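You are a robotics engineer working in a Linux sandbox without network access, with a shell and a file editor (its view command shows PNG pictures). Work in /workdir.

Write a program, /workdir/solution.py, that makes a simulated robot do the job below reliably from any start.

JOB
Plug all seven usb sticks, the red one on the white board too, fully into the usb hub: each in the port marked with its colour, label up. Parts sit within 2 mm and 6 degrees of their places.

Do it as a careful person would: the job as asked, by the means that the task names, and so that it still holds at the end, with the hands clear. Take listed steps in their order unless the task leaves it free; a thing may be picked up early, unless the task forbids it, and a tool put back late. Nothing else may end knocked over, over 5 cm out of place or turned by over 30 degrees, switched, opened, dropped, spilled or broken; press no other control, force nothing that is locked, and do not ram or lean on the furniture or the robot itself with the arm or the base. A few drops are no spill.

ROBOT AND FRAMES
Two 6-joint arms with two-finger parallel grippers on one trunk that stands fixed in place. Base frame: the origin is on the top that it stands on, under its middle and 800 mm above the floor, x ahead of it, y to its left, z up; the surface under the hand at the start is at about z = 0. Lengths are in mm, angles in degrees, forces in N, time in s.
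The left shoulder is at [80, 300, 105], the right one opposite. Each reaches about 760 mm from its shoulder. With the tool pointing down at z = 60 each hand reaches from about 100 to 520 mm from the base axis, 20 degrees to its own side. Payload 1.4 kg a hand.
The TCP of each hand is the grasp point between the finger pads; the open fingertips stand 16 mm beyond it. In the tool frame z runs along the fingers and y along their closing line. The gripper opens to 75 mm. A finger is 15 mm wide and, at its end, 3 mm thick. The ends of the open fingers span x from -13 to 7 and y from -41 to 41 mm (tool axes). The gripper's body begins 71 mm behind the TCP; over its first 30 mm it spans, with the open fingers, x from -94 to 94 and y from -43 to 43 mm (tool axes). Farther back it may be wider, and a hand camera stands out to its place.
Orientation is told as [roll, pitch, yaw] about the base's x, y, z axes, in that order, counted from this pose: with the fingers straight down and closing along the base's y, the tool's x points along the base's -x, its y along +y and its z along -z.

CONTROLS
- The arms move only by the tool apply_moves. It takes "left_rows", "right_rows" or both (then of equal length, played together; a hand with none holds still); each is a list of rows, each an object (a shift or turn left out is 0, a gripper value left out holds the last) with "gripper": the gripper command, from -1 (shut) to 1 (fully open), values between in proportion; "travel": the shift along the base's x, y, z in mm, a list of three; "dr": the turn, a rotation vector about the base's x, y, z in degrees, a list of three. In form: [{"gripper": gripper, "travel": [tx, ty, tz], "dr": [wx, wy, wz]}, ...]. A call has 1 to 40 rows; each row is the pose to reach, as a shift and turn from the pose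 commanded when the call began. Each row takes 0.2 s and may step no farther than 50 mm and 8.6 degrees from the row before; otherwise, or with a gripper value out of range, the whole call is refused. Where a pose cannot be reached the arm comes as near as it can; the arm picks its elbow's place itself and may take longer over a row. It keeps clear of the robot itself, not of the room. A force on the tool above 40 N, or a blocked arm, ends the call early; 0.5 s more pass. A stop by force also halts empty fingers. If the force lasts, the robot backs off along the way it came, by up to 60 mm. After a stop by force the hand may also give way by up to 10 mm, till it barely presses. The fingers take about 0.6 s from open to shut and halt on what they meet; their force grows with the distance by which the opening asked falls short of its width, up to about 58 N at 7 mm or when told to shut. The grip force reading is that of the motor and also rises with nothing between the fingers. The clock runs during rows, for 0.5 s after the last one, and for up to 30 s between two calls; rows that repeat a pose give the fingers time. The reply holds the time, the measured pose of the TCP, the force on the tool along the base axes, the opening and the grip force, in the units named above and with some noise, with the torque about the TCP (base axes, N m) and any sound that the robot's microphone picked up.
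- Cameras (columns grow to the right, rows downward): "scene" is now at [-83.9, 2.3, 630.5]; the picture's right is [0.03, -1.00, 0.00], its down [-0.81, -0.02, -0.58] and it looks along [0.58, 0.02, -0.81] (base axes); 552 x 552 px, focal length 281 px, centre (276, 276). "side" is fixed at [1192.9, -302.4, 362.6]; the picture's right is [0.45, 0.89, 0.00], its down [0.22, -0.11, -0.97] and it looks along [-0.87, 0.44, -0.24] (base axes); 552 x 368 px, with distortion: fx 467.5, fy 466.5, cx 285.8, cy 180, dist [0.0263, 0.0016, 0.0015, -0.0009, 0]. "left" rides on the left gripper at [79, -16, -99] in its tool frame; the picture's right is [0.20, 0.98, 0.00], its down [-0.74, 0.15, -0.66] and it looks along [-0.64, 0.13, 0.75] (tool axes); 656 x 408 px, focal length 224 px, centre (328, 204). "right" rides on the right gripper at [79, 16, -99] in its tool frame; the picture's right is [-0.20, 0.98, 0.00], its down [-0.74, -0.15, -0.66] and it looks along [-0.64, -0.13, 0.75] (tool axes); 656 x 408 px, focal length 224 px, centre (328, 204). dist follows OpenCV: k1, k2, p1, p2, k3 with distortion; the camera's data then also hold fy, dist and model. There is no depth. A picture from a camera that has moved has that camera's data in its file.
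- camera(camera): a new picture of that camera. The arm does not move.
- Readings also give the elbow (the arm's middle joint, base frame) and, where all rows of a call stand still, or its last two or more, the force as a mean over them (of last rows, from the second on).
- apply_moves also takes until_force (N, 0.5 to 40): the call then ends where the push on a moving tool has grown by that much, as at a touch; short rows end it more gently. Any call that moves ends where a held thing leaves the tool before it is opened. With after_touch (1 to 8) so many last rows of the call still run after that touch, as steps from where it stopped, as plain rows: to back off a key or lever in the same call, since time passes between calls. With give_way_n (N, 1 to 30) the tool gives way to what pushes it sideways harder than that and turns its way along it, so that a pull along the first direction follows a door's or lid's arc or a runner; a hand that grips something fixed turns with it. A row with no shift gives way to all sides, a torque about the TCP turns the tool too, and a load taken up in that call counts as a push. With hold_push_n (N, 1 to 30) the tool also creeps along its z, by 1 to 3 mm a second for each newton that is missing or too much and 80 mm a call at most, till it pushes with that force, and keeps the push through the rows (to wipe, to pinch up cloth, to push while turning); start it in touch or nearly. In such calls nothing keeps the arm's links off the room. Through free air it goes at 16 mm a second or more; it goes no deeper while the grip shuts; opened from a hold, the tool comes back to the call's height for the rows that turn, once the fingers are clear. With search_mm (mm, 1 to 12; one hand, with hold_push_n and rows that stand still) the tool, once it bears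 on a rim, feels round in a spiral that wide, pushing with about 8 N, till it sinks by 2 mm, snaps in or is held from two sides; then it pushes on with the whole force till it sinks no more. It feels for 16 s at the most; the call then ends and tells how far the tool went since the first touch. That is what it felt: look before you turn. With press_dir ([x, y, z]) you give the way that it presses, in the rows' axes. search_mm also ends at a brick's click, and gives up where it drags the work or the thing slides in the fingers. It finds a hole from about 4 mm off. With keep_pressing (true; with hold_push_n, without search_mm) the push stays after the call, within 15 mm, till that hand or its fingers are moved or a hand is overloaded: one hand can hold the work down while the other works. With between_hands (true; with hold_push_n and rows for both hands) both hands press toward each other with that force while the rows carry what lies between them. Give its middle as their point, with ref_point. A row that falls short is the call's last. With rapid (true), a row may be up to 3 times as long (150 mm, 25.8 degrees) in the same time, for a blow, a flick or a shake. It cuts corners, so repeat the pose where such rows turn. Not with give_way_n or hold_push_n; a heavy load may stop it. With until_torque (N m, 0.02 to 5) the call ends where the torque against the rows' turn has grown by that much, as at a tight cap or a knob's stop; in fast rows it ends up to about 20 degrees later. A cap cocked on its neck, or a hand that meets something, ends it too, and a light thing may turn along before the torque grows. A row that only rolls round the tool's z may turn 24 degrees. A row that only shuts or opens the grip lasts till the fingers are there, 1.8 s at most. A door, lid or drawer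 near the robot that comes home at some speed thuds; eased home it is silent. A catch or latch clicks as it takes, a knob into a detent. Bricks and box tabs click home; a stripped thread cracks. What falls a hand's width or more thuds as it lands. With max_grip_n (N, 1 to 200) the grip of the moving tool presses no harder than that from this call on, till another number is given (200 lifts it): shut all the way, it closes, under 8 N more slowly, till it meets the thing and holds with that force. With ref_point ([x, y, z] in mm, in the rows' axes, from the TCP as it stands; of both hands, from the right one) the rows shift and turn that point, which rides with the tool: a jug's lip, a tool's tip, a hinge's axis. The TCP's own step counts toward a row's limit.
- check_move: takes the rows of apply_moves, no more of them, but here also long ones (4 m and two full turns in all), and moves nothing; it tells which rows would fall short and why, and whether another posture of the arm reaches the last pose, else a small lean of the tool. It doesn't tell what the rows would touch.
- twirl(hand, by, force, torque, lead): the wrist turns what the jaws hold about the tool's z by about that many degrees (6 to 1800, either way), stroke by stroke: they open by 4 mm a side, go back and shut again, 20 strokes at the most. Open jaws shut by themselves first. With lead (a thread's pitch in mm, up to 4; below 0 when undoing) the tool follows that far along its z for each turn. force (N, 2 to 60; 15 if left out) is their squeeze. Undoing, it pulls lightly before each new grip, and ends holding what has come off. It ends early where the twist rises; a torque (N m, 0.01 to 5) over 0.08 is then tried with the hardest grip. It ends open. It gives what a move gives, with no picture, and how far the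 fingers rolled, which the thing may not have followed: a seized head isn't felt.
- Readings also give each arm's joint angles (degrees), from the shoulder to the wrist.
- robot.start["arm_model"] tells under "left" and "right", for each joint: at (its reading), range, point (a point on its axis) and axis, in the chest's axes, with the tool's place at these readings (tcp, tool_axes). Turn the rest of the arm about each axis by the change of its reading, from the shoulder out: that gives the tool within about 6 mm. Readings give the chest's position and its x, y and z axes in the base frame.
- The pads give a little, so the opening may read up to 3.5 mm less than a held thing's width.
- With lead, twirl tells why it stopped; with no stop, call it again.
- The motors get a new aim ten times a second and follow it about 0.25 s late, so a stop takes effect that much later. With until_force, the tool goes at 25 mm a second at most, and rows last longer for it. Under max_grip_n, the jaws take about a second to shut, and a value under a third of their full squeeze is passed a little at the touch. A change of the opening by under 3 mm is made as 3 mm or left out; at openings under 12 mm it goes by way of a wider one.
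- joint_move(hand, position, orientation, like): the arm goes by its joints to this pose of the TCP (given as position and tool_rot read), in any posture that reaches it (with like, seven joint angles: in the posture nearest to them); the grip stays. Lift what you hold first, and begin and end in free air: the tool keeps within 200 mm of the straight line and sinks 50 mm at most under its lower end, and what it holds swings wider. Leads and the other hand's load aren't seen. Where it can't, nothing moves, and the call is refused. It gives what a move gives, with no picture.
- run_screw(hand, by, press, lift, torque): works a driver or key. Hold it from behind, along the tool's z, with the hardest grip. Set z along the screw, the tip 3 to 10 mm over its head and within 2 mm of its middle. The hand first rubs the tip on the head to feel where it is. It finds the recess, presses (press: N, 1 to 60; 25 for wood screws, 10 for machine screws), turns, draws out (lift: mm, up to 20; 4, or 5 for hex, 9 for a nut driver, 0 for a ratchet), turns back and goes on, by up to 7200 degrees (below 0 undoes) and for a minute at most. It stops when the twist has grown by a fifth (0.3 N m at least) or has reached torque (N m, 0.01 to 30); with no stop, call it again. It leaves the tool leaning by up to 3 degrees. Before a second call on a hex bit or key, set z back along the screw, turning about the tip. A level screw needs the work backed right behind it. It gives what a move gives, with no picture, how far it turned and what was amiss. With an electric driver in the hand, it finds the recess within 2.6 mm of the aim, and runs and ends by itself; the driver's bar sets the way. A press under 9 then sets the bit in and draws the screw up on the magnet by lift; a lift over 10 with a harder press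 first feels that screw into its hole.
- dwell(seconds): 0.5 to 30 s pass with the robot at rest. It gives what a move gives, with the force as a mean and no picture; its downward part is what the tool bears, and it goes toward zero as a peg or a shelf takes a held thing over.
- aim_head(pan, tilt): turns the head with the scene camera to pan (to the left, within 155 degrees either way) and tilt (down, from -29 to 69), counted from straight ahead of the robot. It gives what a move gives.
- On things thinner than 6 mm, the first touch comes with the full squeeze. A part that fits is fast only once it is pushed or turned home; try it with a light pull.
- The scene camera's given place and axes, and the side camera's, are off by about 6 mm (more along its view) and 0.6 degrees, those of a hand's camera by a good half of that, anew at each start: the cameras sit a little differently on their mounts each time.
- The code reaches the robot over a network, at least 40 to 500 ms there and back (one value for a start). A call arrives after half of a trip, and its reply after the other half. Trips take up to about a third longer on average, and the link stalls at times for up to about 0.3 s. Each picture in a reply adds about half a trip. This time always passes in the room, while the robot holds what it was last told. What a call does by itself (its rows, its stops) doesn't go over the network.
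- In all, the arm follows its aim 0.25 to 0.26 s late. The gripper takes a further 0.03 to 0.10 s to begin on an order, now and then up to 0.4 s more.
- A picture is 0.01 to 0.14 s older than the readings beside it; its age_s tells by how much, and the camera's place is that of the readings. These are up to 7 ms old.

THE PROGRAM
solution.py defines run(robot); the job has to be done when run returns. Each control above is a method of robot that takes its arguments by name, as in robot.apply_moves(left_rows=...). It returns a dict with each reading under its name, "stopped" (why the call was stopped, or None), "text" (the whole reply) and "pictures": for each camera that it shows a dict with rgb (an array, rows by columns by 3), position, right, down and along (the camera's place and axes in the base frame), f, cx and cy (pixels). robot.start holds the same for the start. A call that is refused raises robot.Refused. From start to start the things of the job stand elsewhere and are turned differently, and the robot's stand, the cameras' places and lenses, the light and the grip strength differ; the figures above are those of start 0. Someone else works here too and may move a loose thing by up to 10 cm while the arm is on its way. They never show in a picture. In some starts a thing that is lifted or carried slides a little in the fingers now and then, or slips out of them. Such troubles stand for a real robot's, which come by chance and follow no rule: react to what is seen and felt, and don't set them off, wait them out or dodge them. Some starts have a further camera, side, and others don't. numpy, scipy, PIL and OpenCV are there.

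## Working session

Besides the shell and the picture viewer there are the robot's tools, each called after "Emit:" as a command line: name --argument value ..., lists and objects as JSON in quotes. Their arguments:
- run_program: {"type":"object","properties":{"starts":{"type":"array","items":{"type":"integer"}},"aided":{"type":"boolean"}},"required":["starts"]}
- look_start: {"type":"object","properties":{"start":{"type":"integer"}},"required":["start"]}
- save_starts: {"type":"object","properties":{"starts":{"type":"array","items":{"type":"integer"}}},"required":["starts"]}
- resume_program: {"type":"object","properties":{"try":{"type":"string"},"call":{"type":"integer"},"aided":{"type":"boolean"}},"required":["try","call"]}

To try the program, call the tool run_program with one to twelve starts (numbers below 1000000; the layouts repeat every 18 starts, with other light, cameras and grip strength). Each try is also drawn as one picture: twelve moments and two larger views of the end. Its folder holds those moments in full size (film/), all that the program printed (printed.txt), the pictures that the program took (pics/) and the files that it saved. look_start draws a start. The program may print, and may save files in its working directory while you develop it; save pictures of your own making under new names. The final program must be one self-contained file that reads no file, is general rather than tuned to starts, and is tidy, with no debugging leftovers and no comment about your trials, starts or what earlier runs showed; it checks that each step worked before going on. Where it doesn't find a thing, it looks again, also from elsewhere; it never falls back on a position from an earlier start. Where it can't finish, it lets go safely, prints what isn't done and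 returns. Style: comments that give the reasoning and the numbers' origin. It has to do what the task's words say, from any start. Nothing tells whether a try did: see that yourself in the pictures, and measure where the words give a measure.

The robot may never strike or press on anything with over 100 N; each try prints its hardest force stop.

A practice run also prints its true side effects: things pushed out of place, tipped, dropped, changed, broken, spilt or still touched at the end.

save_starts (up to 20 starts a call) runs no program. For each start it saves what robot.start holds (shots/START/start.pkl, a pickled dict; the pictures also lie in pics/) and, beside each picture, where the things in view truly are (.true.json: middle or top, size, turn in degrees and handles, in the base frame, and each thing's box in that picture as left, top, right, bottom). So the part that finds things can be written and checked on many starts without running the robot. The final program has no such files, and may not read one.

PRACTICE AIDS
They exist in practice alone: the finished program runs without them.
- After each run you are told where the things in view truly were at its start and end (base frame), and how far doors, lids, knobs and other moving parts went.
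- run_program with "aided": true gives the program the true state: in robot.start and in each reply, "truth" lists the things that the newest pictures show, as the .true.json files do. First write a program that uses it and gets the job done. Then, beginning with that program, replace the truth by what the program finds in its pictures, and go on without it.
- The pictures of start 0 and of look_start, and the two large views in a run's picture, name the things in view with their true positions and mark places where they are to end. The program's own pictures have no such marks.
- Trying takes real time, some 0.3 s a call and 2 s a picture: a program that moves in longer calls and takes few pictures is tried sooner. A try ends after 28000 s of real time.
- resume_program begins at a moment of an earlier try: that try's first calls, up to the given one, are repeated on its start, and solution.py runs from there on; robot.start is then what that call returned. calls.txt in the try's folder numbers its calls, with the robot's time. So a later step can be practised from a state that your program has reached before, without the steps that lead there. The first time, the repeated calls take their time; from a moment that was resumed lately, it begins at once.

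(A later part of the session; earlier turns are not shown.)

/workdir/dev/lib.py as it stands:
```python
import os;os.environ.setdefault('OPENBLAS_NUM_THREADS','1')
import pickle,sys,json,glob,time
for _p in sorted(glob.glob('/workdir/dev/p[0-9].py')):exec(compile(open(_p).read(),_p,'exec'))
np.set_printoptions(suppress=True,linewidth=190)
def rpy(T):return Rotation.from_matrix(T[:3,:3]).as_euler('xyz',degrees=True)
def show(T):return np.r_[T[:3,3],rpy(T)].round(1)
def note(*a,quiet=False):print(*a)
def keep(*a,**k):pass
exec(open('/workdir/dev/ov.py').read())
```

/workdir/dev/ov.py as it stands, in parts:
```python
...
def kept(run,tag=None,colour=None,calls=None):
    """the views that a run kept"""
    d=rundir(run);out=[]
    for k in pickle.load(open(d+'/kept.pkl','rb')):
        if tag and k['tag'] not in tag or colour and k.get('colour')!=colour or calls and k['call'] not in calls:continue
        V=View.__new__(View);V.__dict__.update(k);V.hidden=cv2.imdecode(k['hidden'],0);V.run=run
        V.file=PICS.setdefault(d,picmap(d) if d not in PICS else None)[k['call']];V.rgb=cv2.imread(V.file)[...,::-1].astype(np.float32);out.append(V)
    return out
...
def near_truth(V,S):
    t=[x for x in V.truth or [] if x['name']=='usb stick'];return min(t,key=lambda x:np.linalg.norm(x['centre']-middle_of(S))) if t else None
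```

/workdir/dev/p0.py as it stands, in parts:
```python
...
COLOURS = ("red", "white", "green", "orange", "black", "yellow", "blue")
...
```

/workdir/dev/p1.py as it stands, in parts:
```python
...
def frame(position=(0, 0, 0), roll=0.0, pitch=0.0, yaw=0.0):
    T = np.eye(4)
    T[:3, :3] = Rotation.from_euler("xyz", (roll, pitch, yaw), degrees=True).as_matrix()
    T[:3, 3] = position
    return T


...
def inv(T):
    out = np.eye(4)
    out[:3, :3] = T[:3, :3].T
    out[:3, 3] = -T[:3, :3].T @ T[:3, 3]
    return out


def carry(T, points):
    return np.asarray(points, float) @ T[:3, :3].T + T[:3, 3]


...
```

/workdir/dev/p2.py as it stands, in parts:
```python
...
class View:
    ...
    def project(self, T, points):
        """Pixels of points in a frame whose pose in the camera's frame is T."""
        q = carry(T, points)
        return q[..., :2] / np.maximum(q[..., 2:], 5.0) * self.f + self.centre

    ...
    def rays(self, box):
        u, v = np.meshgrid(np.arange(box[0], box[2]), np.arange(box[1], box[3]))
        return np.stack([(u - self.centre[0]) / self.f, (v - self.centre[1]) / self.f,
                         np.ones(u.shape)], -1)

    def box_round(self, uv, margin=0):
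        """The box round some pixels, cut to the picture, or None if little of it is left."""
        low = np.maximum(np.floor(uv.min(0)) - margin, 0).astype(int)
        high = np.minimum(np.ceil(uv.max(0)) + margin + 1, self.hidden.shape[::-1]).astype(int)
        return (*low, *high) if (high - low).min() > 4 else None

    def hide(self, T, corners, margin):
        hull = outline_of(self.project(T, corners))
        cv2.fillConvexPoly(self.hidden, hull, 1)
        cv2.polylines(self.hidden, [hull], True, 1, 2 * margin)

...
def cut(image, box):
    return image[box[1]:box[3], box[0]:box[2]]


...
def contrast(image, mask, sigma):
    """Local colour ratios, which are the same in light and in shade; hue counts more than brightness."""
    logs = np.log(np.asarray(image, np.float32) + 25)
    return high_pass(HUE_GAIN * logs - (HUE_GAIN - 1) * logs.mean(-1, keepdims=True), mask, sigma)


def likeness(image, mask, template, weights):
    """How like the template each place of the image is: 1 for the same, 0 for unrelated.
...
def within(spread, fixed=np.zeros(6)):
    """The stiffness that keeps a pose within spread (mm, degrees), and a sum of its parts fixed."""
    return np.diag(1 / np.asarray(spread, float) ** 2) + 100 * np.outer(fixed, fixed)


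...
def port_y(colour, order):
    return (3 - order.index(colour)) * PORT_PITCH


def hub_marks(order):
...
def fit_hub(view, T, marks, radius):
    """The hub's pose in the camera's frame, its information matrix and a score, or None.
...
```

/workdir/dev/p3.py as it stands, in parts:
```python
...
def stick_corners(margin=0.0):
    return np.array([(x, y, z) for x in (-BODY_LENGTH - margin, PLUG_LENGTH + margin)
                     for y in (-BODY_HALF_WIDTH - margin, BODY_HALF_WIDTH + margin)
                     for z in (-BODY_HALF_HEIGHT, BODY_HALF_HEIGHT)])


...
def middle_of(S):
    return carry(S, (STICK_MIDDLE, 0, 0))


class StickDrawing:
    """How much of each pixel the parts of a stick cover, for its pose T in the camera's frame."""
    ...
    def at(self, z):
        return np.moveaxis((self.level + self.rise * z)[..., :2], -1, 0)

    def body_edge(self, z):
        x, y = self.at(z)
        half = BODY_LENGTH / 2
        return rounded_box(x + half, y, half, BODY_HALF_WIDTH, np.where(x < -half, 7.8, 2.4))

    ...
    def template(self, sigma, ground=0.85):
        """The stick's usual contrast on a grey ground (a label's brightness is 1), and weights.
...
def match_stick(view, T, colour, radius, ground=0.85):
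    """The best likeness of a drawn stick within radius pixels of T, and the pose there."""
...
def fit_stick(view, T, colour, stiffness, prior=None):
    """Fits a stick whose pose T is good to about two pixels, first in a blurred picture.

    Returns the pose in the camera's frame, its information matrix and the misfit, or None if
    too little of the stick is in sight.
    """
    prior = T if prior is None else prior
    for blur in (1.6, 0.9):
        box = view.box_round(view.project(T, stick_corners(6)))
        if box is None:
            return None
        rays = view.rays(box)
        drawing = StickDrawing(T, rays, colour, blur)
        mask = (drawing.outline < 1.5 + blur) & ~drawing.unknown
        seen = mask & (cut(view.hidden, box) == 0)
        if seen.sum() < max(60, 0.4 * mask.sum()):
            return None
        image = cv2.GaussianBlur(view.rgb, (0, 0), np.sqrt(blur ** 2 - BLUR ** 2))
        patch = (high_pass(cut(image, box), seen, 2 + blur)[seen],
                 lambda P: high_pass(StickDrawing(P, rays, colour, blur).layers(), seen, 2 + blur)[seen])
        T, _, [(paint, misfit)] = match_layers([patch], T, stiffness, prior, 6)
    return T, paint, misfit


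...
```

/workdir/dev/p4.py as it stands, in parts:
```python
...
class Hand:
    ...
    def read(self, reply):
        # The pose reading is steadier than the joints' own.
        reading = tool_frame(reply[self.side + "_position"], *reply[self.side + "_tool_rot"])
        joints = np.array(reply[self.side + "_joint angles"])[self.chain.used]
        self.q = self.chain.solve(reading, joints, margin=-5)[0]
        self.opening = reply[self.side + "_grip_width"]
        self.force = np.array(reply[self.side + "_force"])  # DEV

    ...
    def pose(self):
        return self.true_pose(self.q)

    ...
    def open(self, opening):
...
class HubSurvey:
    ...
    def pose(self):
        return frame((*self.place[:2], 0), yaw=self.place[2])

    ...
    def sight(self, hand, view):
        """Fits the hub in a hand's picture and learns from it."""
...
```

```bash
cd /workdir && python3 - <<'E'
s=open('dev/p3.py').read()
s=s.replace("""    Returns the pose in the camera's frame, its information matrix and the misfit, or None if
    too little of the stick is in sight.""","""    Returns the pose in the camera's frame, how dark the lettering is (0 to about 1) and the
    misfit, or None if too little of the stick is in sight.""")
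s=s.replace("    return T, paint, misfit","    return T, -paint[3].mean() / cut(image, box)[seen].mean(), misfit")
open('dev/p3.py','w').write(s)
E
cat > /tmp/a.py <<'E'
exec(open('/workdir/dev/lib.py').read())
hub0=frame((263.8,127.6,0),yaw=-.4);marks=hub_marks(COLOURS)
for V in kept('017',('both',)):
    if V.call in(526,) or not V.fit:continue
    c=V.colour;t=near_truth(V,V.pose@V.fit[0]);V2=copy.copy(V);V2.hidden=V.hidden.copy();V2.hide(V.fit[0],stick_corners(1),2)
    H=fit_hub(V2,inv(V.pose)@hub0,marks,16)[0];P=H@frame((0,port_y(c,COLOURS),23))
    m=np.array(t['centre'])-(258.5,130+port_y(c,COLOURS),23)
    T0=V.fit[0];mid=middle_of(T0);mt=carry(P,m)
    T0=frame(mid*(np.linalg.norm(mt)/np.linalg.norm(mid)-1))@T0
    if c=='white':T0=P@frame(m,pitch=t['tilt'])@frame((15,0,0));T0=match_stick(V,T0,c,4,.6)[1]
    s=-inv(T0)[:3,3]+(-15,0,0);s/=np.linalg.norm(s);fx=np.r_[s,np.radians(np.cross((-15,0,0),s))]
    r=fit_stick(V,T0,c,within((4,2,4,1.5,5,3),fx));rel=inv(P)@r[0]
    print(V.call,c,'mid-truth',(middle_of(rel)-m).round(1),'rpy',rpy(rel).round(1),'truth tilt',t['tilt'],'yaw',t['yaw'],'old pitch',rpy(inv(P)@V.fit[0])[1].round(1),round(r[2],2))
E
python3 /tmp/a.py
```

```text
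69 white mid-truth [-0.4 -0.1 -0.5] rpy [-1.2  1.2  0.7] truth tilt 1 yaw -180.0 old pitch 3.6 0.67
72 white mid-truth [ 1.2 -0.5  1.4] rpy [0.9 8.1 1.8] truth tilt 4 yaw 179.0 old pitch 0.1 0.69
76 white mid-truth [0.8 0.4 0.9] rpy [1.  7.1 2.5] truth tilt 3 yaw 179.0 old pitch -0.8 0.7
80 white mid-truth [ 0.1 -0.5 -0.1] rpy [0.3 2.9 0.2] truth tilt 4 yaw 180.0 old pitch 2.6 0.64
84 white mid-truth [1.  0.4 1.2] rpy [1.5 8.5 2.6] truth tilt 4 yaw 179.0 old pitch 0.6 0.72
87 white mid-truth [ 1.4 -0.6  1.5] rpy [ 0.2 10.5  0.6] truth tilt 5 yaw 179.0 old pitch 1.0 0.72
91 white mid-truth [ 1.1 -0.5  1. ] rpy [ 0.5 10.3  0.9] truth tilt 4 yaw 179.0 old pitch 1.7 0.74
94 white mid-truth [ 1.  -0.2  1.1] rpy [0.6 9.3 0.1] truth tilt 5 yaw 179.0 old pitch 0.3 0.72
101 white mid-truth [1.  0.3 1.2] rpy [0.9 9.6 2.2] truth tilt 5 yaw 179.0 old pitch -0.7 0.68
119 white mid-truth [-0.2 -0.6 -0.7] rpy [-1.1  0.2  1.2] truth tilt 1 yaw -179.0 old pitch -5.7 0.7
122 white mid-truth [-0.5  0.2 -0.7] rpy [-0.4  4.2 -0.2] truth tilt 6 yaw 180.0 old pitch -1.7 0.63
128 white mid-truth [-0.5 -0.3 -0.6] rpy [-1.  11.5 -0.2] truth tilt 10 yaw 180.0 old pitch 2.0 0.57
131 white mid-truth [-0.3  0.3 -0.3] rpy [-0.4  9.3 -0.6] truth tilt 8 yaw 179.0 old pitch -1.3 0.57
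137 white mid-truth [-0.5 -0.1 -0.5] rpy [-0.3 13.2  0.3] truth tilt 11 yaw -180.0 old pitch 3.4 0.58
142 white mid-truth [-0.3  0.3 -0.3] rpy [-0.2  9.3  0.4] truth tilt 8 yaw 180.0 old pitch -0.3 0.59
148 white mid-truth [-2.5  1.9 -2.5] rpy [-0.4 14.8  3.8] truth tilt 11 yaw 179.0 old pitch 4.3 0.75
153 white mid-truth [-2.   0.6 -2.6] rpy [-0.7 11.   0.8] truth tilt 7 yaw 178.0 old pitch 0.4 0.71
481 green mid-truth [ 0.1 -0.2  0.2] rpy [ 2.  -0.5  0.7] truth tilt 1 yaw -179.0 old pitch 0.0 0.55
486 green mid-truth [-0.1  0.2 -0.1] rpy [-1.2 -1.6 -0.6] truth tilt 2 yaw 180.0 old pitch -0.4 0.43
490 green mid-truth [-0.1 -0.  -0.1] rpy [ 0.4 -1.2 -0.2] truth tilt 0 yaw -180.0 old pitch 0.3 0.42
495 green mid-truth [0.1 0.2 0.2] rpy [-0.3 -0.8 -0.5] truth tilt 1 yaw 180.0 old pitch 0.7 0.42
499 green mid-truth [-0.1  0.1 -0.2] rpy [ 0.8 -1.4 -0.5] truth tilt 1 yaw 180.0 old pitch 0.1 0.41
542 orange mid-truth [-0.5 -0.  -0.5] rpy [-0.1 -0.3  0.7] truth tilt 1 yaw -180.0 old pitch 0.8 0.41
546 orange mid-truth [-0.1 -0.4 -0.1] rpy [-0.1 -1.9 -0.5] truth tilt 2 yaw 180.0 old pitch -0.7 0.42
550 orange mid-truth [-0.2 -0.1 -0.2] rpy [-0.2 -0.4 -0.5] truth tilt 1 yaw 180.0 old pitch 0.7 0.42
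552 orange mid-truth [-0.2 -0.1 -0.2] rpy [ 1.   1.8 -0.8] truth tilt 3 yaw 180.0 old pitch 3.0 0.47
```

```bash
cd /workdir && cat > /tmp/a.py <<'E'
exec(open('/workdir/dev/lib.py').read())
def track(view,T,colour,radius,sigma=2.0):
    box = view.box_round(view.project(T, stick_corners(9)))
    d = StickDrawing(T, view.rays(box), colour, 0.9)
    wide = np.array(box) + (0, 0, 2 * radius, 2 * radius)
    image, valid = (cut(cv2.copyMakeBorder(a, *[radius] * 4, cv2.BORDER_CONSTANT), wide) for a in (view.rgb, 1 - view.hidden))
    image = contrast(cv2.GaussianBlur(image, (0, 0), 0.6), valid, sigma)
    w=((d.body_edge(4)<-1)&~d.unknown).astype(np.float32)
    return likeness(image,valid,d.template(sigma)[0],w)
hub0=frame((263.8,127.6,0),yaw=-.4);marks=hub_marks(COLOURS)
for V in kept('017',('both','inspect'),calls=(62,69,72,87,112,119,122,128,148,240,473,481,490,526,542,552)):
    if not V.fit:T=inv(V.pose)@V.S
    else:T=V.fit[0]
    c=V.colour;out=[]
    if c=='white' and V.tag=='both':
        t=near_truth(V,V.pose@V.fit[0]);T=inv(V.pose)@frame(np.array(t['centre'])+(5.5,-2.3,0),pitch=t['tilt'])@frame((15,0,0))
    for sg in(1.5,2.5):
      for p in(-12,0,12):
        sc=track(V,T@frame((-20,0,0),pitch=p)@frame((20,0,0)),c,12,sg);_,m,_,at=cv2.minMaxLoc(sc);v,u=np.indices(sc.shape);m2=sc[np.hypot(u-at[0],v-at[1])>3.5].max()
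        out.append('%.2f/%.2f(%d,%d)'%(m,m2,at[0]-12,at[1]-12) if p==0 else '%.2f'%m)
      out.append('|')
    print(V.call,V.tag,c,*out)
E
python3 /tmp/a.py
```

```text
62 inspect white 0.29 0.81/0.25(0,0) 0.32 | 0.32 0.81/0.26(0,0) 0.41 |
69 both white 0.18 0.65/0.17(1,1) 0.28 | 0.19 0.61/0.08(1,1) 0.25 |
72 both white 0.34 0.23/0.20(0,1) 0.24 | 0.33 0.29/0.21(0,1) 0.33 |
87 both white 0.31 0.24/0.19(1,2) 0.23 | 0.31 0.29/0.20(1,2) 0.33 |
112 inspect white 0.21 0.67/0.21(0,0) 0.35 | 0.27 0.62/0.24(0,0) 0.40 |
119 both white 0.17 0.60/0.24(1,0) 0.24 | 0.23 0.52/0.26(1,0) 0.35 |
122 both white 0.20 0.52/0.20(1,1) 0.25 | 0.27 0.48/0.22(1,1) 0.36 |
128 both white 0.19 0.63/0.17(0,2) 0.27 | 0.27 0.57/0.17(0,2) 0.37 |
148 both white 0.20 0.53/0.17(0,4) 0.27 | 0.27 0.49/0.17(0,4) 0.35 |
240 inspect white 0.07 0.17/0.07(-6,12) 0.18 | 0.14 0.13/0.05(-6,12) 0.16 |
473 inspect green 0.61 0.83/0.41(0,0) 0.69 | 0.65 0.85/0.43(0,0) 0.75 |
481 both green 0.28 0.51/0.25(0,0) 0.31 | 0.27 0.48/0.24(0,0) 0.34 |
490 both green 0.29 0.41/0.22(0,0) 0.31 | 0.28 0.41/0.20(0,0) 0.33 |
526 both green 0.30 0.53/0.26(0,0) 0.29 | 0.30 0.52/0.25(0,0) 0.29 |
542 both orange 0.27 0.37/0.27(0,0) 0.25 | 0.26 0.35/0.29(0,0) 0.22 |
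552 both orange 0.22 0.32/0.20(0,0) 0.22 | 0.22 0.32/0.18(0,0) 0.20 |
```

```bash
cd /workdir; ls; ls dev; wc -l dev/p*.py dev/rec.py; cat dev/mk.sh
```

```text
dev
montage.py
pics
runs
shots
solution.py
start0
geo.py
h.py
hub0.py
hub1.py
kin0.py
lib.py
mk.sh
mont.py
old
ov.py
p0.py
p1.py
p2.py
p3.py
p4.py
p5.py
p6.py
rec.py
t_stickgeo.py
t_stickgeo2.py
   40 dev/p0.py
  149 dev/p1.py
  308 dev/p2.py
  211 dev/p3.py
  318 dev/p4.py
  183 dev/p5.py
  355 dev/p6.py
   36 dev/rec.py
 1600 total
#!/bin/sh
# dev build: mk.sh [extra.py]
cd /workdir; cat dev/p[0-9].py dev/rec.py $1 > solution.py; python3 -c "import solution"
```

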